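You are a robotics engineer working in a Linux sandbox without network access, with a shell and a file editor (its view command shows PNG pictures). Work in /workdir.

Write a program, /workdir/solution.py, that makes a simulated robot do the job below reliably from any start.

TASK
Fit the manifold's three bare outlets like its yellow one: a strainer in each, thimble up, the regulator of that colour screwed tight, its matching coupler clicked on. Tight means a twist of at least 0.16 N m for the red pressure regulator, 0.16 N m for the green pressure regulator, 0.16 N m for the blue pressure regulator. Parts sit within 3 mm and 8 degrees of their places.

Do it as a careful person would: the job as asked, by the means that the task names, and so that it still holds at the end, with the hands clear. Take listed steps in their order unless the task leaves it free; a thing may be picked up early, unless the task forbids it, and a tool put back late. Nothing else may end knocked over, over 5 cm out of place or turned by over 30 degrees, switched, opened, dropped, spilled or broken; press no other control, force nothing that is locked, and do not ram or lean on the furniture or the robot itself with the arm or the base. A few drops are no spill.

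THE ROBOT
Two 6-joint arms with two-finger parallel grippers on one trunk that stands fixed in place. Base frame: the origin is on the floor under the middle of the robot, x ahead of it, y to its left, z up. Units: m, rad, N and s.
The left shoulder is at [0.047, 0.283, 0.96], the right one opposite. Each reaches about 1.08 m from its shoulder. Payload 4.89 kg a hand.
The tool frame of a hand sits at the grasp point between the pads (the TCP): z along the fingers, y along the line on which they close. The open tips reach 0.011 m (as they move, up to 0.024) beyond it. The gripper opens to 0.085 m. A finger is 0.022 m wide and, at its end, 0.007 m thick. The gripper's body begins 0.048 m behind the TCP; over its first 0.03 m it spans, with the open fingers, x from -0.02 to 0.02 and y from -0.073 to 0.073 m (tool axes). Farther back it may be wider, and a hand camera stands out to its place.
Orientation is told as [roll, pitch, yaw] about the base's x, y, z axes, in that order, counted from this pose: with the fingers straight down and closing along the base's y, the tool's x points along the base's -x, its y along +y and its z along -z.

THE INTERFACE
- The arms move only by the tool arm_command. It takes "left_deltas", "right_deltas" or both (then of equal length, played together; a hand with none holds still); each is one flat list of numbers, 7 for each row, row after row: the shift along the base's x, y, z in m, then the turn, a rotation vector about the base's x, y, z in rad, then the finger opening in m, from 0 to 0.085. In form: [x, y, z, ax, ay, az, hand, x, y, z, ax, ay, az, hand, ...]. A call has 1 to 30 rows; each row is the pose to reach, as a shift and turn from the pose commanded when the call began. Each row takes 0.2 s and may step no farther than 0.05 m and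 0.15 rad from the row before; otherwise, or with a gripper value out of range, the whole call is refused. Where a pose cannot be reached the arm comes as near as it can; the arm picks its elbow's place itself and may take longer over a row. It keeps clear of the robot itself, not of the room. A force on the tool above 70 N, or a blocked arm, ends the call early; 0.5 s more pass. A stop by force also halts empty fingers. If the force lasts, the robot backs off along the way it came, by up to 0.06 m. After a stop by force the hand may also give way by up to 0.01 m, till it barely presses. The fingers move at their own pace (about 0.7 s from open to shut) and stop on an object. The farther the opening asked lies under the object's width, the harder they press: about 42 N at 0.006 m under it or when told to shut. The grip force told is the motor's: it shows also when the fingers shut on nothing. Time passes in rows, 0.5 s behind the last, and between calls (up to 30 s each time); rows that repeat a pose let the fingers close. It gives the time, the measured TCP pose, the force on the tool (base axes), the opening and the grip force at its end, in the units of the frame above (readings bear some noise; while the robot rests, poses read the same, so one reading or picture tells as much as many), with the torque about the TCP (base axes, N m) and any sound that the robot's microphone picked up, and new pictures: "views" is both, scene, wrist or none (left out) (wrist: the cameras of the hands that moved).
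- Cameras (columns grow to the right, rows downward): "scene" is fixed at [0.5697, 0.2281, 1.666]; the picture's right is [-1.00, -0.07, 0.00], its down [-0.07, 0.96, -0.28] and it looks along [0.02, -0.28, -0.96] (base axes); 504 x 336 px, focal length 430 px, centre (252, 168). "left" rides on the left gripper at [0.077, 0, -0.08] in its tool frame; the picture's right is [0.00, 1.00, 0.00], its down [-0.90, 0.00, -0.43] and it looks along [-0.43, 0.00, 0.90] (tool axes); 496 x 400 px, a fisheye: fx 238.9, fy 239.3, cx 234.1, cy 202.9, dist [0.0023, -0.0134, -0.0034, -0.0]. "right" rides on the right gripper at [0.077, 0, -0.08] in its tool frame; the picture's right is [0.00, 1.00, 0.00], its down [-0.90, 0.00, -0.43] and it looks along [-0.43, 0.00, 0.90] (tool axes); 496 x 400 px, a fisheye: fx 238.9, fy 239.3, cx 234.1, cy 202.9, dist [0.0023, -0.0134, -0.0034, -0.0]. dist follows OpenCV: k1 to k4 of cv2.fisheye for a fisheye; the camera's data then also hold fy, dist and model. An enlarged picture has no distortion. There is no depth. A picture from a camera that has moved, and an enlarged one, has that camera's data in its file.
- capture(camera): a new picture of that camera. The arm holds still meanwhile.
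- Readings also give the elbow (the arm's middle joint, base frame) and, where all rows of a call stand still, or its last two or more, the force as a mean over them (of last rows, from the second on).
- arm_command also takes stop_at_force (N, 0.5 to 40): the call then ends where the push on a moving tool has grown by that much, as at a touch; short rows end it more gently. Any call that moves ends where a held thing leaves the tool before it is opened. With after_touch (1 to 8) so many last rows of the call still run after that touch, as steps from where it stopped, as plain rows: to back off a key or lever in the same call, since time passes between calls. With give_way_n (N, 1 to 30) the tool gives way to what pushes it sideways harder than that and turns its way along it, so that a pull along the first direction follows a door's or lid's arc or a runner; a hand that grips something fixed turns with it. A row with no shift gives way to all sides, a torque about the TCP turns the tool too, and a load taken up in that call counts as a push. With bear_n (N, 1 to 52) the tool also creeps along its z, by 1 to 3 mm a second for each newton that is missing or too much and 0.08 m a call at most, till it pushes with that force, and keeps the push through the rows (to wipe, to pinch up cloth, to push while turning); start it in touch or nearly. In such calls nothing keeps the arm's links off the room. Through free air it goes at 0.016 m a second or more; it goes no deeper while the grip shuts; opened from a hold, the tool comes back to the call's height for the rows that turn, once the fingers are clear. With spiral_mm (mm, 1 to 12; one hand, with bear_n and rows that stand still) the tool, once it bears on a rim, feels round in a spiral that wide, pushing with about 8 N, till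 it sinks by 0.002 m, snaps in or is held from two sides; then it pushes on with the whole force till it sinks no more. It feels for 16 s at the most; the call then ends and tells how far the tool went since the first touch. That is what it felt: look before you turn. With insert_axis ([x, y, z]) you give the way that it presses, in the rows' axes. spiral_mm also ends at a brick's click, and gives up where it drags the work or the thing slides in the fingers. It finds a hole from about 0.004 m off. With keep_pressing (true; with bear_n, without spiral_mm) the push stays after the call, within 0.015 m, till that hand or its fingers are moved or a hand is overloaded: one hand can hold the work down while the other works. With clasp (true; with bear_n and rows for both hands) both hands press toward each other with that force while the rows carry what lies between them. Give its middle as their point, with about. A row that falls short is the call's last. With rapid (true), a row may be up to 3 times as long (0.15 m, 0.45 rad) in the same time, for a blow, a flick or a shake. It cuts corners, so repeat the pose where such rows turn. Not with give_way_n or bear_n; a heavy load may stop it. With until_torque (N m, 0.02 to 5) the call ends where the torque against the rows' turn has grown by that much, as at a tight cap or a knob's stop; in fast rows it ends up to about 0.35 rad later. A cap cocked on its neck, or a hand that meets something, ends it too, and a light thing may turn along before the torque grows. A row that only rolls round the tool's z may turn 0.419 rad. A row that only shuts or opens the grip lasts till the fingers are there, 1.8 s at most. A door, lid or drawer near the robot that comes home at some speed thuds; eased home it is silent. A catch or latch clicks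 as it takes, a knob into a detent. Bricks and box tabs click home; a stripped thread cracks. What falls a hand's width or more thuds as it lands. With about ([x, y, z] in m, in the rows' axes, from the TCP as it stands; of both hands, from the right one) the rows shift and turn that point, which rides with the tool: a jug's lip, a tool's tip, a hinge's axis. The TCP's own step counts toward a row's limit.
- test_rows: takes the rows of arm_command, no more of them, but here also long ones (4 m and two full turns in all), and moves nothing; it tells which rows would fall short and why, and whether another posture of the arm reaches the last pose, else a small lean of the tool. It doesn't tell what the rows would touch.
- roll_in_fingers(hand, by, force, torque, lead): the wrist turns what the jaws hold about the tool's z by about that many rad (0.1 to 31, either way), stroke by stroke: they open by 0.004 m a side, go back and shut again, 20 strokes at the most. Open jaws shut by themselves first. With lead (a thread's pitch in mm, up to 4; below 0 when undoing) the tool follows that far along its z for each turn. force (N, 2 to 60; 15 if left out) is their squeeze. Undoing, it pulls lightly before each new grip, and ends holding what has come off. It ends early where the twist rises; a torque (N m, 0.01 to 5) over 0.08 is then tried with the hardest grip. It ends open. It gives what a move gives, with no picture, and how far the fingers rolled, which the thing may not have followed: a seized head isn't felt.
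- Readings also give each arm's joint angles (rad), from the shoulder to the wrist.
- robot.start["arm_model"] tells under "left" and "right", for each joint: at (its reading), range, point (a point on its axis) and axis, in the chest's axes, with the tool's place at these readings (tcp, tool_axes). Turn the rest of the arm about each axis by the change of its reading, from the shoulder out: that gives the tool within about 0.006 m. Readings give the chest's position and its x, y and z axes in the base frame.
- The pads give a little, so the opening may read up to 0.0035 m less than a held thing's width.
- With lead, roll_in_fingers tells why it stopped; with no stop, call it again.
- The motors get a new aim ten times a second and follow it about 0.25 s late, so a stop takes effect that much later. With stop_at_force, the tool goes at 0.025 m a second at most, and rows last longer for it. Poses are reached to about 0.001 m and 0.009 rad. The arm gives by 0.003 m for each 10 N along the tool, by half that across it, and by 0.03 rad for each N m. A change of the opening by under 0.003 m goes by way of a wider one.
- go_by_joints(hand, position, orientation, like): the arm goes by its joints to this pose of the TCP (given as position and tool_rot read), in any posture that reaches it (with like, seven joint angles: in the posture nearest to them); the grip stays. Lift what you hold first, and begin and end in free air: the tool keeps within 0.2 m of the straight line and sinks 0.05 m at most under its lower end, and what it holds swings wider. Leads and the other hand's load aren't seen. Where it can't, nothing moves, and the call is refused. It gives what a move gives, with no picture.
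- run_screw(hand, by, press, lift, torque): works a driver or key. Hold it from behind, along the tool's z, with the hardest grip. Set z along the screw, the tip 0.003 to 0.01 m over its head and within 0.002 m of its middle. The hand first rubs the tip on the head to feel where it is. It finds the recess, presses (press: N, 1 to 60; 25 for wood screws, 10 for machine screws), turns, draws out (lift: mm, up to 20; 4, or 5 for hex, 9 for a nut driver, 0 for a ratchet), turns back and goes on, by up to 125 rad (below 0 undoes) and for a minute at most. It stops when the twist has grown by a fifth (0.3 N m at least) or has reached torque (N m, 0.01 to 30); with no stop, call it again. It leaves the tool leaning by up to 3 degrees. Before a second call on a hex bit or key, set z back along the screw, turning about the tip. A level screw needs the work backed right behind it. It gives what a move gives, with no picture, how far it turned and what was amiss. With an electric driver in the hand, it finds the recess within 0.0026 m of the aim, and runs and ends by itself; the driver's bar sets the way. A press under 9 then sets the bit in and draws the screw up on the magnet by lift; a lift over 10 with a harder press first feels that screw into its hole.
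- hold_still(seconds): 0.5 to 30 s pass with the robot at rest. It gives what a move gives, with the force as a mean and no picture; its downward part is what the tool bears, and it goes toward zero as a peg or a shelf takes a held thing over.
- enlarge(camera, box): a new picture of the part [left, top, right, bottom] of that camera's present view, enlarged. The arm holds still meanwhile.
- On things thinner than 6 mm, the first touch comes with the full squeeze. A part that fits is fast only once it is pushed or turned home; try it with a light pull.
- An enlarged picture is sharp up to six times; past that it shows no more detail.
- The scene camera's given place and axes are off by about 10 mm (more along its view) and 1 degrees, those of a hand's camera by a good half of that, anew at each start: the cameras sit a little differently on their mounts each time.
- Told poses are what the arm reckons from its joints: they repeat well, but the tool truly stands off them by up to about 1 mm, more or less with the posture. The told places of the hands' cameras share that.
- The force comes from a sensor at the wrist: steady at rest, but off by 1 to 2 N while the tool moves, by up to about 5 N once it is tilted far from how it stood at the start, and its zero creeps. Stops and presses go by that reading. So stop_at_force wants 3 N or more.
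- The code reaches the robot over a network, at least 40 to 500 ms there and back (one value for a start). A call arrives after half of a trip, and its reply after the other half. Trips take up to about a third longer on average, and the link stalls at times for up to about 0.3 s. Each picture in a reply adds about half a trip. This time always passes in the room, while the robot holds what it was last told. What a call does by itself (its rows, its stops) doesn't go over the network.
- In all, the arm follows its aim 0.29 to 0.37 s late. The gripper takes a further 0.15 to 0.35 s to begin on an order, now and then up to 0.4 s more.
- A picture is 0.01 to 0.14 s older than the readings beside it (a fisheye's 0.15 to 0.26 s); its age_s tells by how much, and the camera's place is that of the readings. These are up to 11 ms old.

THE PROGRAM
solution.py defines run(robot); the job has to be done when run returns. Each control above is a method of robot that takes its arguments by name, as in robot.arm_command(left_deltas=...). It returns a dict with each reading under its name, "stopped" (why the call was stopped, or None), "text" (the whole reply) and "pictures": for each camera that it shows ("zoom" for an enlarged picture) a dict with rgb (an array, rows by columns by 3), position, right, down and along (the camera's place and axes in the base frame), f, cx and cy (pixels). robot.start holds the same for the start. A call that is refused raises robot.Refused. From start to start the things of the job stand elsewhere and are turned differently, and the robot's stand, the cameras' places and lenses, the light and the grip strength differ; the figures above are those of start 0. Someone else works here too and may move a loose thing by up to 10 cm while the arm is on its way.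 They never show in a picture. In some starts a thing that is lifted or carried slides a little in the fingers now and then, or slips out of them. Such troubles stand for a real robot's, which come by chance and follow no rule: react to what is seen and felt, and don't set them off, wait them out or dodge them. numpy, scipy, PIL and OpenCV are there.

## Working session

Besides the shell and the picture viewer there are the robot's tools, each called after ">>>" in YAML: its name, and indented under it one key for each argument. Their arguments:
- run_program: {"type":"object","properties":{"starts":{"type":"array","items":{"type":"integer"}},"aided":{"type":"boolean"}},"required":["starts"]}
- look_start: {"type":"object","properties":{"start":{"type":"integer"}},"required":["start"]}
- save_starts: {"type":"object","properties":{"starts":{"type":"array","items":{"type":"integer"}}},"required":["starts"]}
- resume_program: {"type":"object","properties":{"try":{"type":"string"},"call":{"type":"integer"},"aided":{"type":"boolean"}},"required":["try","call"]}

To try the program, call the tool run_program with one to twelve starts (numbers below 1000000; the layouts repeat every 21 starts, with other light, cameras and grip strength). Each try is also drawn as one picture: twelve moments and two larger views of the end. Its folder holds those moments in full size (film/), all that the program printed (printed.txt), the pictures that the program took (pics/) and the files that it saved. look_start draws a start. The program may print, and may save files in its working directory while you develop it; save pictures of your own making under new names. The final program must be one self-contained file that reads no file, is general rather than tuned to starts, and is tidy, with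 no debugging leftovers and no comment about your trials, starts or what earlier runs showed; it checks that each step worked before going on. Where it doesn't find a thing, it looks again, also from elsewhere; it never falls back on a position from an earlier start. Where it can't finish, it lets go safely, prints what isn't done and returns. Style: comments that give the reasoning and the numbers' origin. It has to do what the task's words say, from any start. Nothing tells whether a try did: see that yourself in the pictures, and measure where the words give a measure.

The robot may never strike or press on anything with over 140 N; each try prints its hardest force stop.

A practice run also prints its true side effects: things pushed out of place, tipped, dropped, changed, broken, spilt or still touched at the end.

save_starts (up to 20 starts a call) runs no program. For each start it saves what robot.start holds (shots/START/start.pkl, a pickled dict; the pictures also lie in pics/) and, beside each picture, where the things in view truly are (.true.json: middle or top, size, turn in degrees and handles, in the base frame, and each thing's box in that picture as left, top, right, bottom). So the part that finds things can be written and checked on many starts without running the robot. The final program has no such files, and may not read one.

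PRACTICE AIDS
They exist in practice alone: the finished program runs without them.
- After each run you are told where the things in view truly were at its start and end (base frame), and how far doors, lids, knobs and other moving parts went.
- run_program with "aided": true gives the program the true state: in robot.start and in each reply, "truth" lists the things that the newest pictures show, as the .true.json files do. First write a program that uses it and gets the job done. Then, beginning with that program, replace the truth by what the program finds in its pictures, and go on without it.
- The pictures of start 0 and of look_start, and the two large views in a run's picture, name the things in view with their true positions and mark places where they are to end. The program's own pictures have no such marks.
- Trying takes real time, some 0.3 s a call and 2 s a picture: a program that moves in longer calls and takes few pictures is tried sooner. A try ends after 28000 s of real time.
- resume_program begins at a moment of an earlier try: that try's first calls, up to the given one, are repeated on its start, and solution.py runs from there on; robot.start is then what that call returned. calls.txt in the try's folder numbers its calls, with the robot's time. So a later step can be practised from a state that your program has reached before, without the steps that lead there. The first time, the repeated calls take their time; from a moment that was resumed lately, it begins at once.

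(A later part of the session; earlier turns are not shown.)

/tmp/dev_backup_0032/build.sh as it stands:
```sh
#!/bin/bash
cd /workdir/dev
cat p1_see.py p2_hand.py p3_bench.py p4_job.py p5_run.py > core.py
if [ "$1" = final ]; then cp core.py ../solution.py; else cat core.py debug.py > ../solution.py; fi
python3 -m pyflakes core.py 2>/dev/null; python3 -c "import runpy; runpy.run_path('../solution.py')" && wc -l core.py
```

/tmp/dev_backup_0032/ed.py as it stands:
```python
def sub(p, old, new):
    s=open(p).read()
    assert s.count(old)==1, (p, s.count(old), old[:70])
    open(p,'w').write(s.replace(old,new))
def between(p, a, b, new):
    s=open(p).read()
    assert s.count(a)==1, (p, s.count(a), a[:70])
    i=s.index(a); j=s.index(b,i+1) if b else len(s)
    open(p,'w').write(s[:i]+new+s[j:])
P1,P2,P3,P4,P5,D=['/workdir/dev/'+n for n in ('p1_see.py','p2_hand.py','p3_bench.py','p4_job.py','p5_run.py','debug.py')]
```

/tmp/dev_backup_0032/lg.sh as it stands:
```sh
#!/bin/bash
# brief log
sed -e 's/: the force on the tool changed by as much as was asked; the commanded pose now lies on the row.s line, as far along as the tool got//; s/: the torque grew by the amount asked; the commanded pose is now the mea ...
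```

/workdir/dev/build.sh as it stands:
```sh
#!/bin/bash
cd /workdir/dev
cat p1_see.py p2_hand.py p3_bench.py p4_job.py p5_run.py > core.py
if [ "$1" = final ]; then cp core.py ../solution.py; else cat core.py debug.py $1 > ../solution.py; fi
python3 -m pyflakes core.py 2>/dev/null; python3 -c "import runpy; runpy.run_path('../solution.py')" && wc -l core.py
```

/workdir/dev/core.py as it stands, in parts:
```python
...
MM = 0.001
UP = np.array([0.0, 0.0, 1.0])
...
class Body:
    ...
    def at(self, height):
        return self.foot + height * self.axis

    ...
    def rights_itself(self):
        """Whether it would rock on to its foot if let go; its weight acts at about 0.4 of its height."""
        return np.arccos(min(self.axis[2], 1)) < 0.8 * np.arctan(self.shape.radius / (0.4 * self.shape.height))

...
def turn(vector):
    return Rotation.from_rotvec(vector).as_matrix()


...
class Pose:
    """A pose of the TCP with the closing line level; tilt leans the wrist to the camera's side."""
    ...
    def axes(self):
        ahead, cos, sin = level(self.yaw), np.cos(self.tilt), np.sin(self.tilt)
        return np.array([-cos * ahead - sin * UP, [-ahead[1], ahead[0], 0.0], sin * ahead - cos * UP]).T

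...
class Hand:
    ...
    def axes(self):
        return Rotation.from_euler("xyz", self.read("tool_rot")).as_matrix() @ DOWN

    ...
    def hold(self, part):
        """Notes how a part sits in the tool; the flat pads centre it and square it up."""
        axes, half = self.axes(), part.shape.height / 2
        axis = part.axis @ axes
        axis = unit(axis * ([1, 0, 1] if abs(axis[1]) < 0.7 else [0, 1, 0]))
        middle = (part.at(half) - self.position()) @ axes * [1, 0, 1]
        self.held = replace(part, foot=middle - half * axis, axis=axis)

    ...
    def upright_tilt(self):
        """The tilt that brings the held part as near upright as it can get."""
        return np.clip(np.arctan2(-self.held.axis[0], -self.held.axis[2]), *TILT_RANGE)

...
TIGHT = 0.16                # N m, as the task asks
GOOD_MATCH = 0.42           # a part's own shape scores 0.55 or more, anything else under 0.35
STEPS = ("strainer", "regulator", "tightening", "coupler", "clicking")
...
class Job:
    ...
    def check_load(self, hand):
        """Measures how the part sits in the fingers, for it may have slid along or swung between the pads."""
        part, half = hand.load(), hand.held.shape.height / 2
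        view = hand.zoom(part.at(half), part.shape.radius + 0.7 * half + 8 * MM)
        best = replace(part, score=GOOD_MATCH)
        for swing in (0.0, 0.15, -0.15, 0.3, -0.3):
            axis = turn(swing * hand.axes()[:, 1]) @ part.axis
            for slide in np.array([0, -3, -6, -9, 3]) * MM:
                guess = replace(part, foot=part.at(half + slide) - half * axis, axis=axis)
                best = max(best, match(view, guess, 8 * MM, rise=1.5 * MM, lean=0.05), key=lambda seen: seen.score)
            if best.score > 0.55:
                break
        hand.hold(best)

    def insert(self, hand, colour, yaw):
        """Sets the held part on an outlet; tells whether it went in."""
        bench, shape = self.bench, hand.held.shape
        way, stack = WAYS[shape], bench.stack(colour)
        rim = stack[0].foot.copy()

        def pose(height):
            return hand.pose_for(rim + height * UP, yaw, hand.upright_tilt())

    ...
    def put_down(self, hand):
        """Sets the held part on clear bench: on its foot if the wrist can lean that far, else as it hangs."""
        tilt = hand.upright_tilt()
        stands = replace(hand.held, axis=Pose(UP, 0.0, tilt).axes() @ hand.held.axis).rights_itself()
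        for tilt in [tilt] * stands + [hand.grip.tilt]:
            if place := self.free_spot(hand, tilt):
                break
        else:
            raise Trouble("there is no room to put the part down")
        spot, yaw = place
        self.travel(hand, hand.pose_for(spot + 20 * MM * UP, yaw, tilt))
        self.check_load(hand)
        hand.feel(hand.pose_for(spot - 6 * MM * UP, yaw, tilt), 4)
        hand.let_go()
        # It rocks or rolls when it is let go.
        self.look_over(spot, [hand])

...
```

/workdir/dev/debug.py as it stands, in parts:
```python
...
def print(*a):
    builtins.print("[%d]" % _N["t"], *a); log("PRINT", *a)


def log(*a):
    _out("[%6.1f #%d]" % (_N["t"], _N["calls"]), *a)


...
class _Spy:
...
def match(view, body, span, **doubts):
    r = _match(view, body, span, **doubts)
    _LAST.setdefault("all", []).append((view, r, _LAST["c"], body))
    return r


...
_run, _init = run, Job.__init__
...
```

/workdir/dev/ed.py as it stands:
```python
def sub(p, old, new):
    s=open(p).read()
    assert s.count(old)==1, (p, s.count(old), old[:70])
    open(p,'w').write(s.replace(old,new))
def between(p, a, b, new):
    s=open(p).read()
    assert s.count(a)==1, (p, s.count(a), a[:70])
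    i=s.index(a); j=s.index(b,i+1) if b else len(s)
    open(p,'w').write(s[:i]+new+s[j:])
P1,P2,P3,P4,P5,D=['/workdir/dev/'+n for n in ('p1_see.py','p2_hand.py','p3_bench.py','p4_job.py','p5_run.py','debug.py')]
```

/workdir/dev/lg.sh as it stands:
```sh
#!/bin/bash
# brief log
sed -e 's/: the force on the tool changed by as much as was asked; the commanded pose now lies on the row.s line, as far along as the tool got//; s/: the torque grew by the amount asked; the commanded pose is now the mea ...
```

>>> run_program:
  starts: [6,8,16,17]

```text
start 6: the program crashed; ended at 152 s after 110 calls; force stops 0; side effects: dm strainer green is still touched; picture: runs/023_start6/film.png
truly, at the start (base frame, m): thimble strainer middle [0.728, -0.31, 0.731], turned -152.0 degrees; thimble strainer middle [0.711, -0.146, 0.731], turned 73.0 degrees; thimble strainer middle [0.753, -0.175, 0.731], turned 84.0 degrees; red pressure regulator middle [0.659, -0.174, 0.752], turned 171.0 degrees; red hose coupler middle [0.747, 0.107, 0.744], turned -143.0 degrees; green pressure regulator middle [0.763, -0.113, 0.752], turned 131.0 degrees; green hose coupler middle [0.723, -0.36, 0.744], turned 98.0 degrees; blue pressure regulator middle [0.686, -0.24, 0.752], turned 135.0 degrees; blue hose coupler middle [0.638, -0.372, 0.744], turned -109.0 degrees
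truly, at the end (base frame, m): thimble strainer middle [0.81, -0.334, 0.728], turned -162.0 degrees; thimble strainer middle [0.719, -0.165, 0.728], turned -109.0 degrees; thimble strainer middle [0.825, -0.146, 0.793], turned 84.0 degrees; red pressure regulator middle [0.659, -0.174, 0.752], turned 171.0 degrees; red hose coupler middle [0.747, 0.107, 0.744], turned -143.0 degrees; green pressure regulator middle [0.763, -0.113, 0.752], turned 131.0 degrees; green hose coupler middle [0.723, -0.36, 0.744], turned 98.0 degrees; blue pressure regulator middle [0.686, -0.24, 0.752], turned 135.0 degrees; blue hose coupler middle [0.638, -0.372, 0.744], turned -109.0 degrees; sealed battery No. 2 middle [0.96, -0.18, 0.77], turned -93.0 degrees; sealed battery No. 1 middle [0.98, 0.0, 0.77], turned -86.0 degrees; measuring jug middle [1.03, -0.33, 0.792], turned 70.0 degrees; sponge middle [1.11, -0.16, 0.736]; tape measure middle [1.1, 0.0, 0.753], turned -60.0 degrees
[82] DROP red strainer [ 0.768 -0.11   0.848]
[84] The strainer for the red outlet: the part slipped out of the fingers.
[97] DROP red strainer [ 0.826 -0.145  0.851]
[109] The strainer for the green outlet: it is not on its outlet.
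[115] The strainer for the red outlet: something new stands by the part.
[140] relay red strainer [ 710.  -159.2  731.2] ax[ 0.84 -0.51 -0.19] s0.62
[152] end, real seconds 128 cpu 16
Traceback (most recent call last):
  File "solution.py", line 1549, in run
    job.stage(shape)
    ~~~~~~~~~^^^^^^^
  File "solution.py", line 1504, in stage
    self.relay(part)
    ~~~~~~~~~~^^^^^^
  File "solution.py", line 1645, in g
    r = f(self, *a, **k)
  File "solution.py", line 1645, in g
    r = f(self, *a, **k)
  File "solution.py", line 1458, in relay
    self.put_down(plan.hand)
    ~~~~~~~~~~~~~^^^^^^^^^^^
  File "solution.py", line 1645, in g
    r = f(self, *a, **k)
  File "solution.py", line 1285, in put_down
    for tilt in [tilt] * stands + [hand.grip.tilt]:
                ~~~~~~~^~~~~~~~
TypeError: can't multiply sequence by non-int of type 'numpy.bool'

During handling of the above exception, another exception occurred:

Traceback (most recent call last):
  File "solution.py", line 1709, in run
    _run(_Spy(robot))
    ~~~~^^^^^^^^^^^^^
  File "solution.py", line 1553, in run
    job.finish()
    ~~~~~~~~~~^^
  File "solution.py", line 1533, in finish
    self.recover()
    ~~~~~~~~~~~~^^
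  File "solution.py", line 1645, in g
    r = f(self, *a, **k)
  File "solution.py", line 1483, in recover
    self.put_down(hand)
    ~~~~~~~~~~~~~^^^^^^
  File "solution.py", line 1645, in g
    r = f(self, *a, **k)
  File "solution.py", line 1285, in put_down
    for tilt in [tilt] * stands + [hand.grip.tilt]:
                ~~~~~~~^~~~~~~~
TypeError: can't multiply sequence by non-int of type 'numpy.bool'

start 8: the program crashed; ended at 400 s after 254 calls; force stops 0; side effects: dm coupler red on the floor; dm regulator red is still touched; picture: runs/023_start8/film.png
truly, at the start (base frame, m): thimble strainer middle [0.696, 0.043, 0.731], turned -88.0 degrees; thimble strainer middle [0.64, 0.209, 0.731], turned 5.0 degrees; thimble strainer middle [0.657, 0.025, 0.731], turned -77.0 degrees; red pressure regulator middle [0.772, -0.168, 0.752], turned 143.0 degrees; red hose coupler middle [0.747, 0.043, 0.744], turned 37.0 degrees; green pressure regulator middle [0.714, 0.239, 0.752], turned 56.0 degrees; green hose coupler middle [0.768, -0.092, 0.744], turned 165.0 degrees; blue pressure regulator middle [0.656, 0.094, 0.752], turned 105.0 degrees; blue hose coupler middle [0.889, -0.155, 0.744], turned 57.0 degrees
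truly, at the end (base frame, m): thimble strainer middle [0.824, -0.068, 0.793], turned -7.0 degrees; thimble strainer middle [0.825, 0.076, 0.793], turned -60.0 degrees; red pressure regulator middle [0.703, 0.145, 0.736], turned -171.0 degrees; red hose coupler middle [0.57, 0.415, 0.013], turned 58.0 degrees; green pressure regulator middle [0.825, 0.004, 0.809], turned 56.0 degrees; green hose coupler middle [0.768, -0.093, 0.744], turned 165.0 degrees; blue pressure regulator middle [0.746, -0.071, 0.736], turned -19.0 degrees; blue hose coupler middle [0.889, -0.155, 0.744], turned 57.0 degrees; sealed battery No. 1 middle [0.98, 0.15, 0.77], turned -86.0 degrees; sealed battery No. 2 middle [0.96, -0.03, 0.77], turned -93.0 degrees; tape measure middle [1.1, 0.15, 0.753], turned -60.0 degrees; sponge middle [1.11, -0.01, 0.736]
[83] DROP red strainer [0.824 0.003 0.851]
[96] The strainer for the green outlet: it is not on its outlet.
[108] The strainer for the red outlet: the fingers did not close on the part.
[327] DROP blue regulator [ 0.822 -0.069  0.878]
[339] The regulator for the blue outlet: it is not on its outlet.
[363] DROP red regulator [0.824 0.073 0.877]
[375] The regulator for the red outlet: it is not on its outlet.
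[385] relay red regulator [700.  175.7 738.1] ax[ 0.11 -0.99 -0.04] s0.76
[400] end, real seconds 302 cpu 23
Traceback (most recent call last):
  File "solution.py", line 1549, in run
    job.stage(shape)
    ~~~~~~~~~^^^^^^^
  File "solution.py", line 1504, in stage
    self.relay(part)
    ~~~~~~~~~~^^^^^^
  File "solution.py", line 1645, in g
    r = f(self, *a, **k)
  File "solution.py", line 1645, in g
    r = f(self, *a, **k)
  File "solution.py", line 1458, in relay
    self.put_down(plan.hand)
    ~~~~~~~~~~~~~^^^^^^^^^^^
  File "solution.py", line 1645, in g
    r = f(self, *a, **k)
  File "solution.py", line 1285, in put_down
    for tilt in [tilt] * stands + [hand.grip.tilt]:
                ~~~~~~~^~~~~~~~
TypeError: can't multiply sequence by non-int of type 'numpy.bool'

During handling of the above exception, another exception occurred:

Traceback (most recent call last):
  File "solution.py", line 1709, in run
    _run(_Spy(robot))
    ~~~~^^^^^^^^^^^^^
  File "solution.py", line 1553, in run
    job.finish()
    ~~~~~~~~~~^^
  File "solution.py", line 1533, in finish
    self.recover()
    ~~~~~~~~~~~~^^
  File "solution.py", line 1645, in g
    r = f(self, *a, **k)
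  File "solution.py", line 1483, in recover
    self.put_down(hand)
    ~~~~~~~~~~~~~^^^^^^
  File "solution.py", line 1645, in g
    r = f(self, *a, **k)
  File "solution.py", line 1285, in put_down
    for tilt in [tilt] * stands + [hand.grip.tilt]:
                ~~~~~~~^~~~~~~~
TypeError: can't multiply sequence by non-int of type 'numpy.bool'

start 16: the program crashed; ended at 214 s after 111 calls; force stops 0; side effects: dm strainer red is still touched; picture: runs/023_start16/film.png
truly, at the start (base frame, m): thimble strainer middle [0.688, 0.238, 0.731], turned -123.0 degrees; thimble strainer middle [0.795, 0.286, 0.731], turned -57.0 degrees; thimble strainer middle [0.838, 0.058, 0.731], turned -163.0 degrees; red pressure regulator middle [0.662, -0.174, 0.752], turned 84.0 degrees; red hose coupler middle [0.712, 0.407, 0.744], turned -83.0 degrees; green pressure regulator middle [0.659, 0.066, 0.752], turned -154.0 degrees; green hose coupler middle [0.662, 0.143, 0.744], turned 164.0 degrees; blue pressure regulator middle [0.618, 0.298, 0.752], turned 10.0 degrees; blue hose coupler middle [0.738, -0.094, 0.744], turned -135.0 degrees; measuring jug middle [0.98, -0.13, 0.792], turned 70.0 degrees; sealed battery No. 2 middle [0.91, 0.02, 0.77], turned -93.0 degrees
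truly, at the end (base frame, m): thimble strainer middle [0.686, 0.262, 0.73], turned -169.0 degrees; thimble strainer middle [0.775, 0.125, 0.793], turned -99.0 degrees; thimble strainer middle [0.775, 0.054, 0.793], turned -160.0 degrees; red pressure regulator middle [0.662, -0.174, 0.752], turned 84.0 degrees; red hose coupler middle [0.712, 0.407, 0.744], turned -83.0 degrees; green pressure regulator middle [0.659, 0.066, 0.752], turned -154.0 degrees; green hose coupler middle [0.662, 0.143, 0.744], turned 164.0 degrees; blue pressure regulator middle [0.618, 0.298, 0.752], turned 10.0 degrees; blue hose coupler middle [0.738, -0.094, 0.744], turned -135.0 degrees; sealed battery No. 1 middle [0.93, 0.2, 0.77], turned -86.0 degrees; sealed battery No. 2 middle [0.91, 0.02, 0.77], turned -93.0 degrees; tape measure middle [1.05, 0.2, 0.753], turned -60.0 degrees; red array lead middle [0.89, 0.607, 0.723]; red test probe middle [1.092, 0.408, 0.726], turned -90.0 degrees; red test lead middle [1.107, 0.359, 0.727]; black test probe middle [1.093, 0.451, 0.726], turned -90.0 degrees
[117] DROP red strainer [0.762 0.084 0.854]
[120] The strainer for the green outlet: the part slipped out of the fingers.
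[196] relay red strainer [688.9 254.4 731.1] ax[-0.29  0.95 -0.1 ] s0.58
[213] end, real seconds 159 cpu 15
Traceback (most recent call last):
  File "solution.py", line 1549, in run
    job.stage(shape)
    ~~~~~~~~~^^^^^^^
  File "solution.py", line 1504, in stage
    self.relay(part)
    ~~~~~~~~~~^^^^^^
  File "solution.py", line 1645, in g
    r = f(self, *a, **k)
  File "solution.py", line 1645, in g
    r = f(self, *a, **k)
  File "solution.py", line 1458, in relay
    self.put_down(plan.hand)
    ~~~~~~~~~~~~~^^^^^^^^^^^
  File "solution.py", line 1645, in g
    r = f(self, *a, **k)
  File "solution.py", line 1285, in put_down
    for tilt in [tilt] * stands + [hand.grip.tilt]:
                ~~~~~~~^~~~~~~~
TypeError: can't multiply sequence by non-int of type 'numpy.bool'

During handling of the above exception, another exception occurred:

Traceback (most recent call last):
  File "solution.py", line 1709, in run
    _run(_Spy(robot))
    ~~~~^^^^^^^^^^^^^
  File "solution.py", line 1553, in run
    job.finish()
    ~~~~~~~~~~^^
  File "solution.py", line 1533, in finish
    self.recover()
    ~~~~~~~~~~~~^^
  File "solution.py", line 1645, in g
    r = f(self, *a, **k)
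  File "solution.py", line 1483, in recover
    self.put_down(hand)
    ~~~~~~~~~~~~~^^^^^^
  File "solution.py", line 1645, in g
    r = f(self, *a, **k)
  File "solution.py", line 1285, in put_down
    for tilt in [tilt] * stands + [hand.grip.tilt]:
                ~~~~~~~^~~~~~~~
TypeError: can't multiply sequence by non-int of type 'numpy.bool'

start 17: the program crashed; ended at 159 s after 106 calls; force stops 0; side effects: dm strainer blue is still touched; picture: runs/023_start17/film.png
truly, at the start (base frame, m): thimble strainer middle [0.701, -0.033, 0.731], turned 86.0 degrees; thimble strainer middle [0.696, 0.258, 0.731], turned -172.0 degrees; thimble strainer middle [0.653, 0.122, 0.731], turned 124.0 degrees; red pressure regulator middle [0.746, -0.179, 0.752], turned -150.0 degrees; red hose coupler middle [0.685, 0.068, 0.744], turned -94.0 degrees; green pressure regulator middle [0.83, -0.065, 0.752], turned -146.0 degrees; green hose coupler middle [0.831, -0.155, 0.744], turned 137.0 degrees; blue pressure regulator middle [0.837, 0.013, 0.752], turned 174.0 degrees; blue hose coupler middle [0.697, -0.267, 0.744], turned 88.0 degrees; sealed battery No. 1 middle [0.93, 0.1, 0.77], turned -86.0 degrees
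truly, at the end (base frame, m): thimble strainer middle [0.775, -0.046, 0.793], turned 85.0 degrees; thimble strainer middle [0.775, 0.026, 0.793], turned 160.0 degrees; thimble strainer middle [0.669, 0.121, 0.728], turned 73.0 degrees; red pressure regulator middle [0.746, -0.179, 0.752], turned -150.0 degrees; red hose coupler middle [0.685, 0.068, 0.744], turned -94.0 degrees; green pressure regulator middle [0.83, -0.065, 0.752], turned -146.0 degrees; green hose coupler middle [0.831, -0.155, 0.744], turned 137.0 degrees; blue pressure regulator middle [0.837, 0.013, 0.752], turned 174.0 degrees; blue hose coupler middle [0.697, -0.267, 0.744], turned 88.0 degrees; sealed battery No. 1 middle [0.93, 0.1, 0.77], turned -86.0 degrees; sealed battery No. 2 middle [0.91, -0.08, 0.77], turned -93.0 degrees; tape measure middle [1.05, 0.1, 0.753], turned -60.0 degrees; sponge middle [1.06, -0.06, 0.736]; red array lead middle [0.89, 0.507, 0.723]; red test probe middle [1.092, 0.308, 0.726], turned -90.0 degrees
[92] DROP red strainer [0.673 0.094 0.842]
[94] The strainer for the green outlet: the part slipped out of the fingers.
[146] relay red strainer [661.3 120.8 730.5] ax[ 0.98 -0.12 -0.16] s0.66
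[159] end, real seconds 127 cpu 14
Traceback (most recent call last):
  File "solution.py", line 1549, in run
    job.stage(shape)
    ~~~~~~~~~^^^^^^^
  File "solution.py", line 1504, in stage
    self.relay(part)
    ~~~~~~~~~~^^^^^^
  File "solution.py", line 1645, in g
    r = f(self, *a, **k)
  File "solution.py", line 1645, in g
    r = f(self, *a, **k)
  File "solution.py", line 1458, in relay
    self.put_down(plan.hand)
    ~~~~~~~~~~~~~^^^^^^^^^^^
  File "solution.py", line 1645, in g
    r = f(self, *a, **k)
  File "solution.py", line 1285, in put_down
    for tilt in [tilt] * stands + [hand.grip.tilt]:
                ~~~~~~~^~~~~~~~
TypeError: can't multiply sequence by non-int of type 'numpy.bool'

During handling of the above exception, another exception occurred:

Traceback (most recent call last):
  File "solution.py", line 1709, in run
    _run(_Spy(robot))
    ~~~~^^^^^^^^^^^^^
  File "solution.py", line 1553, in run
    job.finish()
    ~~~~~~~~~~^^
  File "solution.py", line 1533, in finish
    self.recover()
    ~~~~~~~~~~~~^^
  File "solution.py", line 1645, in g
    r = f(self, *a, **k)
  File "solution.py", line 1483, in recover
    self.put_down(hand)
    ~~~~~~~~~~~~~^^^^^^
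  File "solution.py", line 1645, in g
    r = f(self, *a, **k)
  File "solution.py", line 1285, in put_down
    for tilt in [tilt] * stands + [hand.grip.tilt]:
                ~~~~~~~^~~~~~~~
TypeError: can't multiply sequence by non-int of type 'numpy.bool'
```

```bash
cd /workdir/dev; python3 - <<'E'
from ed import *
between(P4,'        tilt = hand.upright_tilt()\n        stands','            if place :=','''        upright = hand.upright_tilt()
        stands = replace(hand.held, axis=Pose(UP, 0.0, upright).axes() @ hand.held.axis).rights_itself()
        for tilt in (upright, hand.grip.tilt) if stands else (hand.grip.tilt,):
''')
sub(D,'''        _run(_Spy(robot))
    finally:''','''        _run(_Spy(robot))
    except Exception:
        import traceback; tb = traceback.format_exc(); log(tb); print("CRASH", tb[-400:])
    finally:''')
E
cd ..; dev/lg.sh 023_start16 | awk '/^\[ *(11[5-9]|1[2-9][0-9]|2[0-9][0-9])\./' | grep -v "] look " | cut -c1-250 | head -50; dev/lg.sh 023_start8 | awk '/^\[ *(36[3-9]|3[7-9][0-9]|400)\./'  | cut -c1-250 | head -40
```

```text
[ 117.2 #65]     {} -> None ['heard: thud'] [0.7616, 0.0843, 0.8541] F [-0.4, 0.5, 0.3] T [-0.1, -0.05, 0.01] w 0.0192
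[ 117.2 #65] PRINT DROP red strainer [0.762 0.084 0.854]
[ 120.0 #66] TROUBLE in insert the part slipped out of the fingers
[ 120.0 #66] TROUBLE in fit the part slipped out of the fingers
[ 120.0 #66] PRINT The strainer for the green outlet: the part slipped out of the fingers.
[ 120.0 #66] == recover
[ 122.2 #67] === FIT red strainer [795.5 286.2 720.9] ax s0.74 -> red left cost 0.6 h9 tilt 0.00 aside 0 yaws 0.52 -0.52
[ 122.2 #67] == pick ['red strainer [795.5 286.2 720.9] ax s0.74', 'left cost 0.6 h9 tilt 0.00 aside 0 yaws 0.52 -0.52']
[ 126.6 #70]    close pic 70 red strainer [795.7 286.2 720.9] ax s0.48 c0.69 d[ 0.1  0.1 -0. ]
[ 132.9 #72]     {'saf': 6} -> None [0.7959, 0.2862, 0.7542] F [-0.17, 0.22, 0.73] T [-0.01, -0.04, 0.02] w 0.024
[ 135.1 #73]    held [ 0.1719  0.     33.3983] [-0.  0. -1.] w 0.0132 21.1
[ 135.1 #73] == insert ['left', 'red', -0.52]
[ 140.2 #74] == check_load ['left']
[ 140.2 #75]    check_load pic 75 red strainer [775.5 126.5 818.6] ax[-0.01 -0.02  1.  ] s0.64 c0.84 d[-0.3  0.8  6.9] | red strainer [776.  125.7 817.9] ax s0.56 c0.83 d[0.1 0.1 3.2] | red strainer [776.  125.8 817.9] ax s0.56 c0.82 d[0.2 0.1 0.2]
[ 140.2 #75]    held [ 0.8523  0.     32.5122] [-0.0029 -0.     -1.    ] w 0.0132
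[ 140.2 #76]    close pic 76 red outlet [775.5 125.8 788. ] ax s0.90 c0.97 d[-0.1  0.   0.1]
[ 150.5 #80]    settled [ 0.2865  0.2422  0.3165 -0.4525 -0.7781  4.644 ]
[ 152.4 #81]     {'saf': 6} -> stopped in row 5 [0.7762, 0.1249, 0.8159] F [-0.4, 0.0, 1.2] T [-0.02, -0.08, 0.03] w 0.0132
[ 152.4 #81]    let go at red strainer [775.5 125.3 783.4] ax s0.64 F [-0.4  0.   1.2]
[ 154.6 #82] == review ['strainer', 'red']
[ 157.2 #84]    close pic 84 red strainer [775.6 125.4 782.8] ax[ 0.02 -0.01  1.  ] s0.61 c0.76 d[-0.  -0.4  0. ]
[ 157.2 #84] === FIT red strainer [838.9  58.  720.9] ax s0.65 -> green left cost 0.5 h9 tilt 0.00 aside 0 yaws -0.00 -0.00
[ 157.2 #84] == pick ['red strainer [838.9  58.  720.9] ax s0.65', 'left cost 0.5 h9 tilt 0.00 aside 0 yaws -0.00 -0.00']
[ 160.8 #87]    close pic 87 red strainer [838.6  58.1 720.9] ax s0.67 c0.77 d[-0.3  0.1  0. ]
[ 167.1 #89]     {'saf': 6} -> None [0.8382, 0.0578, 0.7539] F [0.1, 0.11, 0.57] T [-0.01, 0.03, 0.02] w 0.024
[ 169.2 #90]    held [-0.349   0.     33.0976] [ 0.003  0.    -1.   ] w 0.0132 21.2
[ 169.2 #90] == insert ['left', 'green', -0.00]
[ 172.0 #91] == check_load ['left']
[ 172.0 #92]    check_load pic 92 red strainer [774.4  55.  820.1] ax[-0.01 -0.03  1.  ] s0.62 c0.83 d[-0.8  1.3 -0.8] | red strainer [774.8  55.  819.3] ax[-0.   -0.03  1.  ] s0.62 c0.85 d[-0.4  1.3  4.4] | red strainer [775.7  54.6 818.6] ax[-0.01 
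[ 172.0 #92]    held [ 0.4876  0.     30.9501] [ 0.0096 -0.     -1.    ] w 0.0132
[ 172.0 #93]    close pic 93 green outlet [775.4  54.1 788.1] ax s0.89 c0.97 d[-0.2  0.3  0.2]
[ 175.6 #94]    settled [-0.1804  0.0319  0.246  -2.0174  5.5688 -7.7437]
[ 177.2 #95]     {'saf': 6} -> stopped in row 3 [0.7759, 0.0541, 0.8202] F [-0.5, -0.1, 2.0] T [-0.07, 0.02, 0.02] w 0.0132
[ 178.8 #96]     {'saf': 6} -> stopped in row 3 [0.7758, 0.0541, 0.8201] F [-1.6, 0.2, 1.2] T [-0.12, -0.03, 0.01] w 0.0132
[ 189.4 #97]     {'bear_n': 8, 'spiral_mm': 4, 'insert_axis': [0, 0, -1]} -> stopped in row 3: it sank and bears again, or is held from two sides; the commanded pose is now the measured one [0.7767, 0.0543, 0.8144] F [-0.79, 0.01, 7.78] T [-0.01, -0.
[ 189.4 #97]    let go at red strainer [775.8  54.2 783.5] ax s0.62 F [-0.79  0.01  7.78]
[ 191.6 #98] == review ['strainer', 'green']
[ 193.8 #100]    close pic 100 red strainer [775.3  54.3 782.8] ax[0.02 0.   1.  ] s0.62 c0.75 d[-0.3  0.5  0. ]
[ 193.8 #100] == search [(<<run_path>.Shape object at 0x7f2af6220440>, 'red')]
[ 196.8 #104]    exam pic 104 red strainer [688.9 254.4 731.1] ax[-0.29  0.95 -0.1 ] s0.58 c0.94 d[ 0.4  1.7 -0.4] | red strainer [689.1 254.4 731.4] ax[-0.43  0.89 -0.18] s0.55 c0.94 d[-0.1  1.4 -0.1] | red strainer [687.5 254.7 731.7] ax[ 0.15  0.9
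[ 196.8 #105] PRINT relay red strainer [688.9 254.4 731.1] ax[-0.29  0.95 -0.1 ] s0.58
[ 196.8 #105] == relay ['red strainer [688.9 254.4 731.1] ax[-0.29  0.95 -0.1 ] s0.58']
[ 196.8 #105] == pick ['red strainer [688.9 254.4 731.1] ax[-0.29  0.95 -0.1 ] s0.58', 'left cost 2.0 h20 tilt 0.10 aside 0 yaws -1.28 -1.28']
[ 205.2 #108]    close pic 108 red strainer [688.5 256.1 731.1] ax[-0.29  0.95 -0.1 ] s0.52 c0.80 d[-0.4  1.7 -0. ]
[ 211.6 #110]     {'saf': 6} -> None [0.6822, 0.2778, 0.749] F [-0.07, 0.64, 0.64] T [-0.03, -0.01, 0.02] w 0.024
[ 213.7 #111]    held [-20.7793  -0.      20.0371] [1.     0.     0.0048] w 0.0132 20.4
[ 213.7 #111] == put_down ['left']
[ 213.7 #111] == recover
[ 213.7 #111] == put_down ['left']
[ 213.7 #111] PRINT end, real seconds 159 cpu 15
[ 363.2 #232] PRINT DROP red regulator [0.824 0.073 0.877]
[ 365.6 #233]     {} -> None ['heard: thud, thud'] [0.8235, 0.0741, 0.8779] F [0.85, -0.3, 0.38] T [0.04, 0.12, 0.01] w 0.0
[ 365.6 #233] TROUBLE in insert the part slipped out of the fingers
[ 365.6 #233] == recover
[ 367.4 #234] == review ['regulator', 'red']
[ 368.8 #236]    close pic 236 red regulator [821.   70.5 782.3] ax[-0.01  0.01  1.  ] s0.11 c0.38 d[-3.9 -4.5  0. ]
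[ 370.9 #238]    close pic 238 red regulator [816.4  73.5 782.3] ax[ 0.02 -0.01  1.  ] s0.13 c0.39 d[-8.5 -1.6  0. ]
[ 375.4 #240]    close pic 240 red regulator [819.8  77.  782.3] ax[-0.04  0.02  1.  ] s0.21 c0.55 d[-5.1  2.   0. ]
[ 375.4 #240] TROUBLE in review it is not on its outlet
[ 375.4 #240] TROUBLE in fit it is not on its outlet
[ 375.4 #240] PRINT The regulator for the red outlet: it is not on its outlet.
[ 375.4 #240] == recover
[ 377.4 #241] == search [(<<run_path>.Shape object at 0x7fda5762ccd0>, 'red')]
[ 385.9 #246]    exam pic 246 red regulator [700.  175.7 738.1] ax[ 0.11 -0.99 -0.04] s0.76 c0.94 d[-2.8 -0.2 -0.5] | red regulator [699.9 175.7 738. ] ax[ 0.12 -0.99 -0.04] s0.63 c0.93 d[ 4.2  0.7 -0.6] | red regulator [731.4 150.5 738.1] ax[-1.    
[ 385.9 #247]    exam pic 247 blue regulator [756.2 -41.8 737.9] ax[-0.34 -0.94 -0.03] s0.58 c0.94 d[ 1.7 -1.2 -0.7] | blue regulator [759.4 -43.4 739. ] ax[-0.46 -0.88 -0.07] s0.37 c0.93 d[-1.8 -0.1  0.4] | blue coupler [740.1 -78.7 739. ] ax[ 0.51 
[ 385.9 #247] look left gc(768,-93); bc(889,-156); rr(700,176); br(756,-42)
[ 385.9 #248] look left gc(768,-93); bc(889,-156); rr(700,176); br(756,-42)
[ 385.9 #248] PRINT relay red regulator [700.  175.7 738.1] ax[ 0.11 -0.99 -0.04] s0.76
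[ 385.9 #248] == relay ['red regulator [700.  175.7 738.1] ax[ 0.11 -0.99 -0.04] s0.76']
[ 385.9 #248] == pick ['red regulator [700.  175.7 738.1] ax[ 0.11 -0.99 -0.04] s0.76', 'left cost 1.4 h26 tilt 0.35 aside 0 yaws 1.68 1.68']
[ 393.4 #250] look left gc(768,-93); bc(889,-156); rr(700,176); br(756,-42)
[ 393.4 #251]    close pic 251 red regulator [699.7 175.  738.1] ax[ 0.11 -0.99 -0.04] s0.77 c0.94 d[-0.3 -0.7 -0. ]
[ 398.1 #253]     {'saf': 6} -> None [0.7033, 0.1415, 0.7563] F [-0.07, 0.9, 1.39] T [-0.22, -0.05, 0.03] w 0.042
[ 400.1 #254]    held [-25.7587  -0.      28.5434] [ 0.9529  0.     -0.3033] w 0.0316 32.2
[ 400.1 #254] == put_down ['left']
[ 400.1 #254] == recover
[ 400.1 #254] == put_down ['left']
[ 400.1 #254] PRINT end, real seconds 302 cpu 23
```

```bash
cd /workdir/dev; python3 - <<'E'
from ed import *
between(P4,'        best = replace(part, score=GOOD_MATCH)','    def insert(self','''        best = replace(part, score=GOOD_MATCH)
        for swing, slide in itertools.product((0.0, 0.15, -0.15, 0.3, -0.3), np.array([0, -3, -6, -9, 3]) * MM):
            axis = turn(swing * hand.axes()[:, 1]) @ part.axis
            guess = replace(part, foot=part.at(half + slide) - half * axis, axis=axis)
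            best = max(best, match(view, guess, 8 * MM, rise=1.5 * MM, lean=0.05), key=lambda seen: seen.score)
            if best.score > SURE_MATCH:
                break
        hand.hold(best)

''')
sub(P4,'GOOD_MATCH = 0.42           # a part\'s own shape scores 0.55 or more, anything else under 0.35','GOOD_MATCH, SURE_MATCH = 0.42, 0.55     # a part\'s own shape mostly scores over 0.55, anything else under 0.35')
E
./build.sh exp_drop.py
```

```text
1552 core.py
```

>>> run_program:
  starts: [6,8,16,17]

```text
start 6: the program ran to its end; ended at 1006 s after 642 calls; force stops 0; side effects: none; picture: runs/024_start6/film.png
truly, at the start (base frame, m): thimble strainer middle [0.728, -0.31, 0.731], turned -152.0 degrees; thimble strainer middle [0.711, -0.146, 0.731], turned 73.0 degrees; thimble strainer middle [0.753, -0.175, 0.731], turned 84.0 degrees; red pressure regulator middle [0.659, -0.174, 0.752], turned 171.0 degrees; red hose coupler middle [0.747, 0.107, 0.744], turned -143.0 degrees; green pressure regulator middle [0.763, -0.113, 0.752], turned 131.0 degrees; green hose coupler middle [0.723, -0.36, 0.744], turned 98.0 degrees; blue pressure regulator middle [0.686, -0.24, 0.752], turned 135.0 degrees; blue hose coupler middle [0.638, -0.372, 0.744], turned -109.0 degrees
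truly, at the end (base frame, m): red pressure regulator middle [0.825, -0.074, 0.809], turned 127.0 degrees; red hose coupler middle [0.825, -0.074, 0.846], turned -30.0 degrees; green pressure regulator middle [0.825, -0.146, 0.809], turned 131.0 degrees; green hose coupler middle [0.825, -0.146, 0.846], turned -176.0 degrees; blue pressure regulator middle [0.825, -0.218, 0.809], turned 116.0 degrees; blue hose coupler middle [0.825, -0.218, 0.846], turned -107.0 degrees
[84] DROP red strainer [ 0.768 -0.109  0.848]
[86] The strainer for the red outlet: the part slipped out of the fingers.
[101] DROP red strainer [ 0.824 -0.145  0.851]
[114] The strainer for the green outlet: it is not on its outlet.
[120] The strainer for the red outlet: the part is no longer where it was.
[150] relay red strainer [ 724.7 -222.7  731.4] ax[ 0.17 -0.96 -0.21] s0.57
[175] relay red strainer [674.  -69.1 731.2] ax[-0.99  0.01 -0.14] s0.61
[234] relay red strainer [ 746.9 -163.8  731.3] ax[-0.56  0.81 -0.18] s0.71
[257] relay red strainer [674.5 -68.2 731.3] ax[-0.99  0.01 -0.16] s0.65
[293] DROP red strainer [ 0.701 -0.075  0.843]
[295] The strainer for the blue outlet: the part slipped out of the fingers.
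[299] relay red strainer [ 689.2 -126.   731.3] ax[ 0.14 -0.98 -0.16] s0.62
[323] relay red strainer [671.2 -50.5 731.4] ax[-0.92 -0.34 -0.19] s0.62
[385] The strainer for the blue outlet: it did not go in.
[547] DROP blue regulator [ 0.722 -0.233  0.869]
[549] The regulator for the blue outlet: the part slipped out of the fingers.
[553] The regulator for the red outlet: the part is no longer where it was.
[666] relay blue regulator [ 794.6 -167.4  739.1] ax[-0.71  0.7  -0.06] s0.75
[796] DROP green coupler [ 0.724 -0.36   0.891]
[798] The coupler for the green outlet: the part slipped out of the fingers.
[845] DROP red coupler [0.747 0.108 0.92 ]
[847] The coupler for the red outlet: the part slipped out of the fingers.
[849] relay green coupler [ 745.8 -351.4  738.9] ax[ 0.95  0.24 -0.21] s0.46
[877] relay green coupler [ 674.5 -109.1  734.7] ax[-0.96  0.26  0.02] s0.66
[938] relay red coupler [899.   95.8 738.7] ax[-0.98  0.1  -0.19] s0.62
[1006] end, real seconds 811 cpu 75

start 8: the program ran to its end; ended at 1340 s after 792 calls; force stops 0; side effects: none; picture: runs/024_start8/film.png
truly, at the start (base frame, m): thimble strainer middle [0.696, 0.043, 0.731], turned -88.0 degrees; thimble strainer middle [0.64, 0.209, 0.731], turned 5.0 degrees; thimble strainer middle [0.657, 0.025, 0.731], turned -77.0 degrees; red pressure regulator middle [0.772, -0.168, 0.752], turned 143.0 degrees; red hose coupler middle [0.747, 0.043, 0.744], turned 37.0 degrees; green pressure regulator middle [0.714, 0.239, 0.752], turned 56.0 degrees; green hose coupler middle [0.768, -0.092, 0.744], turned 165.0 degrees; blue pressure regulator middle [0.656, 0.094, 0.752], turned 105.0 degrees; blue hose coupler middle [0.889, -0.155, 0.744], turned 57.0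 degrees
truly, at the end (base frame, m): thimble strainer middle [0.821, 0.004, 0.792], turned -69.0 degrees; thimble strainer middle [0.862, 0.094, 0.728], turned -141.0 degrees; red pressure regulator middle [0.825, 0.076, 0.809], turned 155.0 degrees; red hose coupler middle [0.825, 0.076, 0.846], turned 35.0 degrees; green pressure regulator middle [0.695, -0.041, 0.752], turned -134.0 degrees; green hose coupler middle [0.768, -0.092, 0.744], turned 165.0 degrees; blue pressure regulator middle [0.825, -0.068, 0.809], turned 104.0 degrees; blue hose coupler middle [0.825, -0.068, 0.846], turned 44.0 degrees
[84] DROP red strainer [0.824 0.003 0.85 ]
[97] The strainer for the green outlet: it is not on its outlet.
[124] The strainer for the green outlet: something new stands by the part.
[163] relay red strainer [644.3  53.6 730.9] ax[ 0.98 -0.11 -0.15] s0.69
[190] relay red strainer [674.4  -4.1 731.1] ax[-0.97  0.03 -0.22] s0.64
[353] DROP green regulator [0.808 0.037 0.876]
[355] The regulator for the green outlet: the part slipped out of the fingers.
[372] DROP red regulator [0.82  0.073 0.879]
[384] The regulator for the red outlet: it is not on its outlet.
[389] relay red regulator [704.2 -81.9 738.4] ax[ 0.55  0.83 -0.05] s0.70
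[479] The regulator for the red outlet: it did not go in.
[643] relay green regulator [642.9 520.1 738.2] ax[ 0.91 -0.41 -0.04] s0.71
[732] The regulator for the green outlet: it did not go in.
[788] The regulator for the green outlet: it did not go in.
[843] The regulator for the green outlet: it did not go in.
[898] The regulator for the green outlet: it did not go in.
[968] The regulator for the green outlet: it did not go in.
[1021] The regulator for the green outlet: it did not go in.
[1070] The regulator for the green outlet: it did not go in.
[1124] The regulator for the green outlet: it did not go in.
[1185] DROP blue coupler [ 0.825 -0.068  0.9  ]
[1198] The coupler for the blue outlet: it is not on its outlet.
[1203] relay blue coupler [ 856.3 -133.   736.6] ax[-0.96  0.18 -0.19] s0.68
[1219] The coupler for the blue outlet: the fingers did not close on the part.
[1227] relay blue coupler [ 849.5 -135.4  738.4] ax[-0.94  0.26 -0.2 ] s0.68
[1241] The coupler for the blue outlet: the fingers did not close on the part.
[1247] relay blue coupler [ 842.9 -134.9  738.7] ax[-0.86  0.45 -0.23] s0.48
[1276] relay blue coupler [672.3  55.5 736.5] ax[-0.98 -0.03 -0.19] s0.65
[1340] Not done on the green outlet: regulator, tightening, coupler, clicking.
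[1340] end, real seconds 1154 cpu 64

start 16: the program ran to its end; ended at 1113 s after 550 calls; force stops 0; side effects: none; picture: runs/024_start16/film.png
truly, at the start (base frame, m): thimble strainer middle [0.688, 0.238, 0.731], turned -123.0 degrees; thimble strainer middle [0.795, 0.286, 0.731], turned -57.0 degrees; thimble strainer middle [0.838, 0.058, 0.731], turned -163.0 degrees; red pressure regulator middle [0.662, -0.174, 0.752], turned 84.0 degrees; red hose coupler middle [0.712, 0.407, 0.744], turned -83.0 degrees; green pressure regulator middle [0.659, 0.066, 0.752], turned -154.0 degrees; green hose coupler middle [0.662, 0.143, 0.744], turned 164.0 degrees; blue pressure regulator middle [0.618, 0.298, 0.752], turned 10.0 degrees; blue hose coupler middle [0.738, -0.094, 0.744], turned -135.0 degrees; measuring jug middle [0.98, -0.13, 0.792], turned 70.0 degrees; sealed battery No. 2 middle [0.91, 0.02, 0.77], turned -93.0 degrees
truly, at the end (base frame, m): thimble strainer middle [0.207, -0.06, 0.054], turned 65.0 degrees; red pressure regulator middle [0.775, 0.126, 0.809], turned -157.0 degrees; red hose coupler middle [0.958, 0.409, 0.734], turned -84.0 degrees; green pressure regulator middle [0.775, 0.054, 0.809], turned -112.0 degrees; green hose coupler middle [0.775, 0.054, 0.846], turned 165.0 degrees; blue pressure regulator middle [0.618, 0.298, 0.752], turned 10.0 degrees; blue hose coupler middle [0.738, -0.094, 0.744], turned -135.0 degrees
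[118] DROP red strainer [0.747 0.115 0.849]
[120] The strainer for the green outlet: the part slipped out of the fingers.
[179] relay red strainer [733.7 118.3 731.2] ax[ 0.17 -0.97 -0.17] s0.73
[213] relay red strainer [665.8 -26.8 731.4] ax[-0.97 -0.1  -0.24] s0.60
[265] DROP red strainer [ 0.701 -0.026  0.846]
[267] The strainer for the blue outlet: the part slipped out of the fingers.
[652] DROP green regulator [0.776 0.054 0.877]
[668] The regulator for the green outlet: it is not on its outlet.
[674] The regulator for the red outlet: the part is no longer where it was.
[694] DROP red regulator [0.774 0.125 0.878]
[709] The regulator for the red outlet: it is not on its outlet.
[852] relay green regulator [643.6   5.5 738.4] ax[ 0.28 -0.96 -0.04] s0.72
[1086] DROP red coupler [0.728 0.337 0.92 ]
[1088] The coupler for the red outlet: the part slipped out of the fingers.
[1093] relay red coupler [933.7 406.9 734.4] ax[0.99 0.13 0.03] s0.58
[1093] The coupler for the red outlet: there is no room to grip it.
[1100] relay red coupler [933.7 406.9 734.4] ax[0.99 0.13 0.03] s0.58
[1100] The coupler for the red outlet: there is no room to grip it.
[1102] relay red coupler [933.7 406.9 734.4] ax[0.99 0.13 0.03] s0.58
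[1102] The coupler for the red outlet: there is no room to grip it.
[1104] relay red coupler [933.7 406.9 734.4] ax[0.99 0.13 0.03] s0.58
[1104] The coupler for the red outlet: there is no room to grip it.
[1106] relay red coupler [933.7 406.9 734.4] ax[0.99 0.13 0.03] s0.58
[1106] The coupler for the red outlet: there is no room to grip it.
[1113] Not done on the red outlet: coupler, clicking.
[1113] Not done on the blue outlet: strainer, regulator, tightening, coupler, clicking.
[1113] end, real seconds 911 cpu 85

start 17: the program ran to its end; ended at 853 s after 479 calls; force stops 0; side effects: dm regulator red on the floor; picture: runs/024_start17/film.png
truly, at the start (base frame, m): thimble strainer middle [0.701, -0.033, 0.731], turned 86.0 degrees; thimble strainer middle [0.696, 0.258, 0.731], turned -172.0 degrees; thimble strainer middle [0.653, 0.122, 0.731], turned 124.0 degrees; red pressure regulator middle [0.746, -0.179, 0.752], turned -150.0 degrees; red hose coupler middle [0.685, 0.068, 0.744], turned -94.0 degrees; green pressure regulator middle [0.83, -0.065, 0.752], turned -146.0 degrees; green hose coupler middle [0.831, -0.155, 0.744], turned 137.0 degrees; blue pressure regulator middle [0.837, 0.013, 0.752], turned 174.0 degrees; blue hose coupler middle [0.697, -0.267, 0.744], turned 88.0 degrees; sealed battery No. 1 middle [0.93, 0.1, 0.77], turned -86.0 degrees
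truly, at the end (base frame, m): thimble strainer middle [0.775, 0.026, 0.793], turned 160.0 degrees; red hose coupler middle [0.685, 0.068, 0.744], turned -94.0 degrees; green pressure regulator middle [0.775, -0.046, 0.809], turned 176.0 degrees; green hose coupler middle [0.775, -0.046, 0.846], turned 130.0 degrees; blue pressure regulator middle [0.775, -0.118, 0.809], turned 173.0 degrees; blue hose coupler middle [0.775, -0.118, 0.846], turned 88.0 degrees
[93] DROP red strainer [0.674 0.093 0.842]
[96] The strainer for the green outlet: the part slipped out of the fingers.
[425] DROP red regulator [0.772 0.003 0.903]
[428] The regulator for the red outlet: the part slipped out of the fingers.
[853] Not done on the red outlet: regulator, tightening, coupler, clicking.
[853] end, real seconds 652 cpu 68
```

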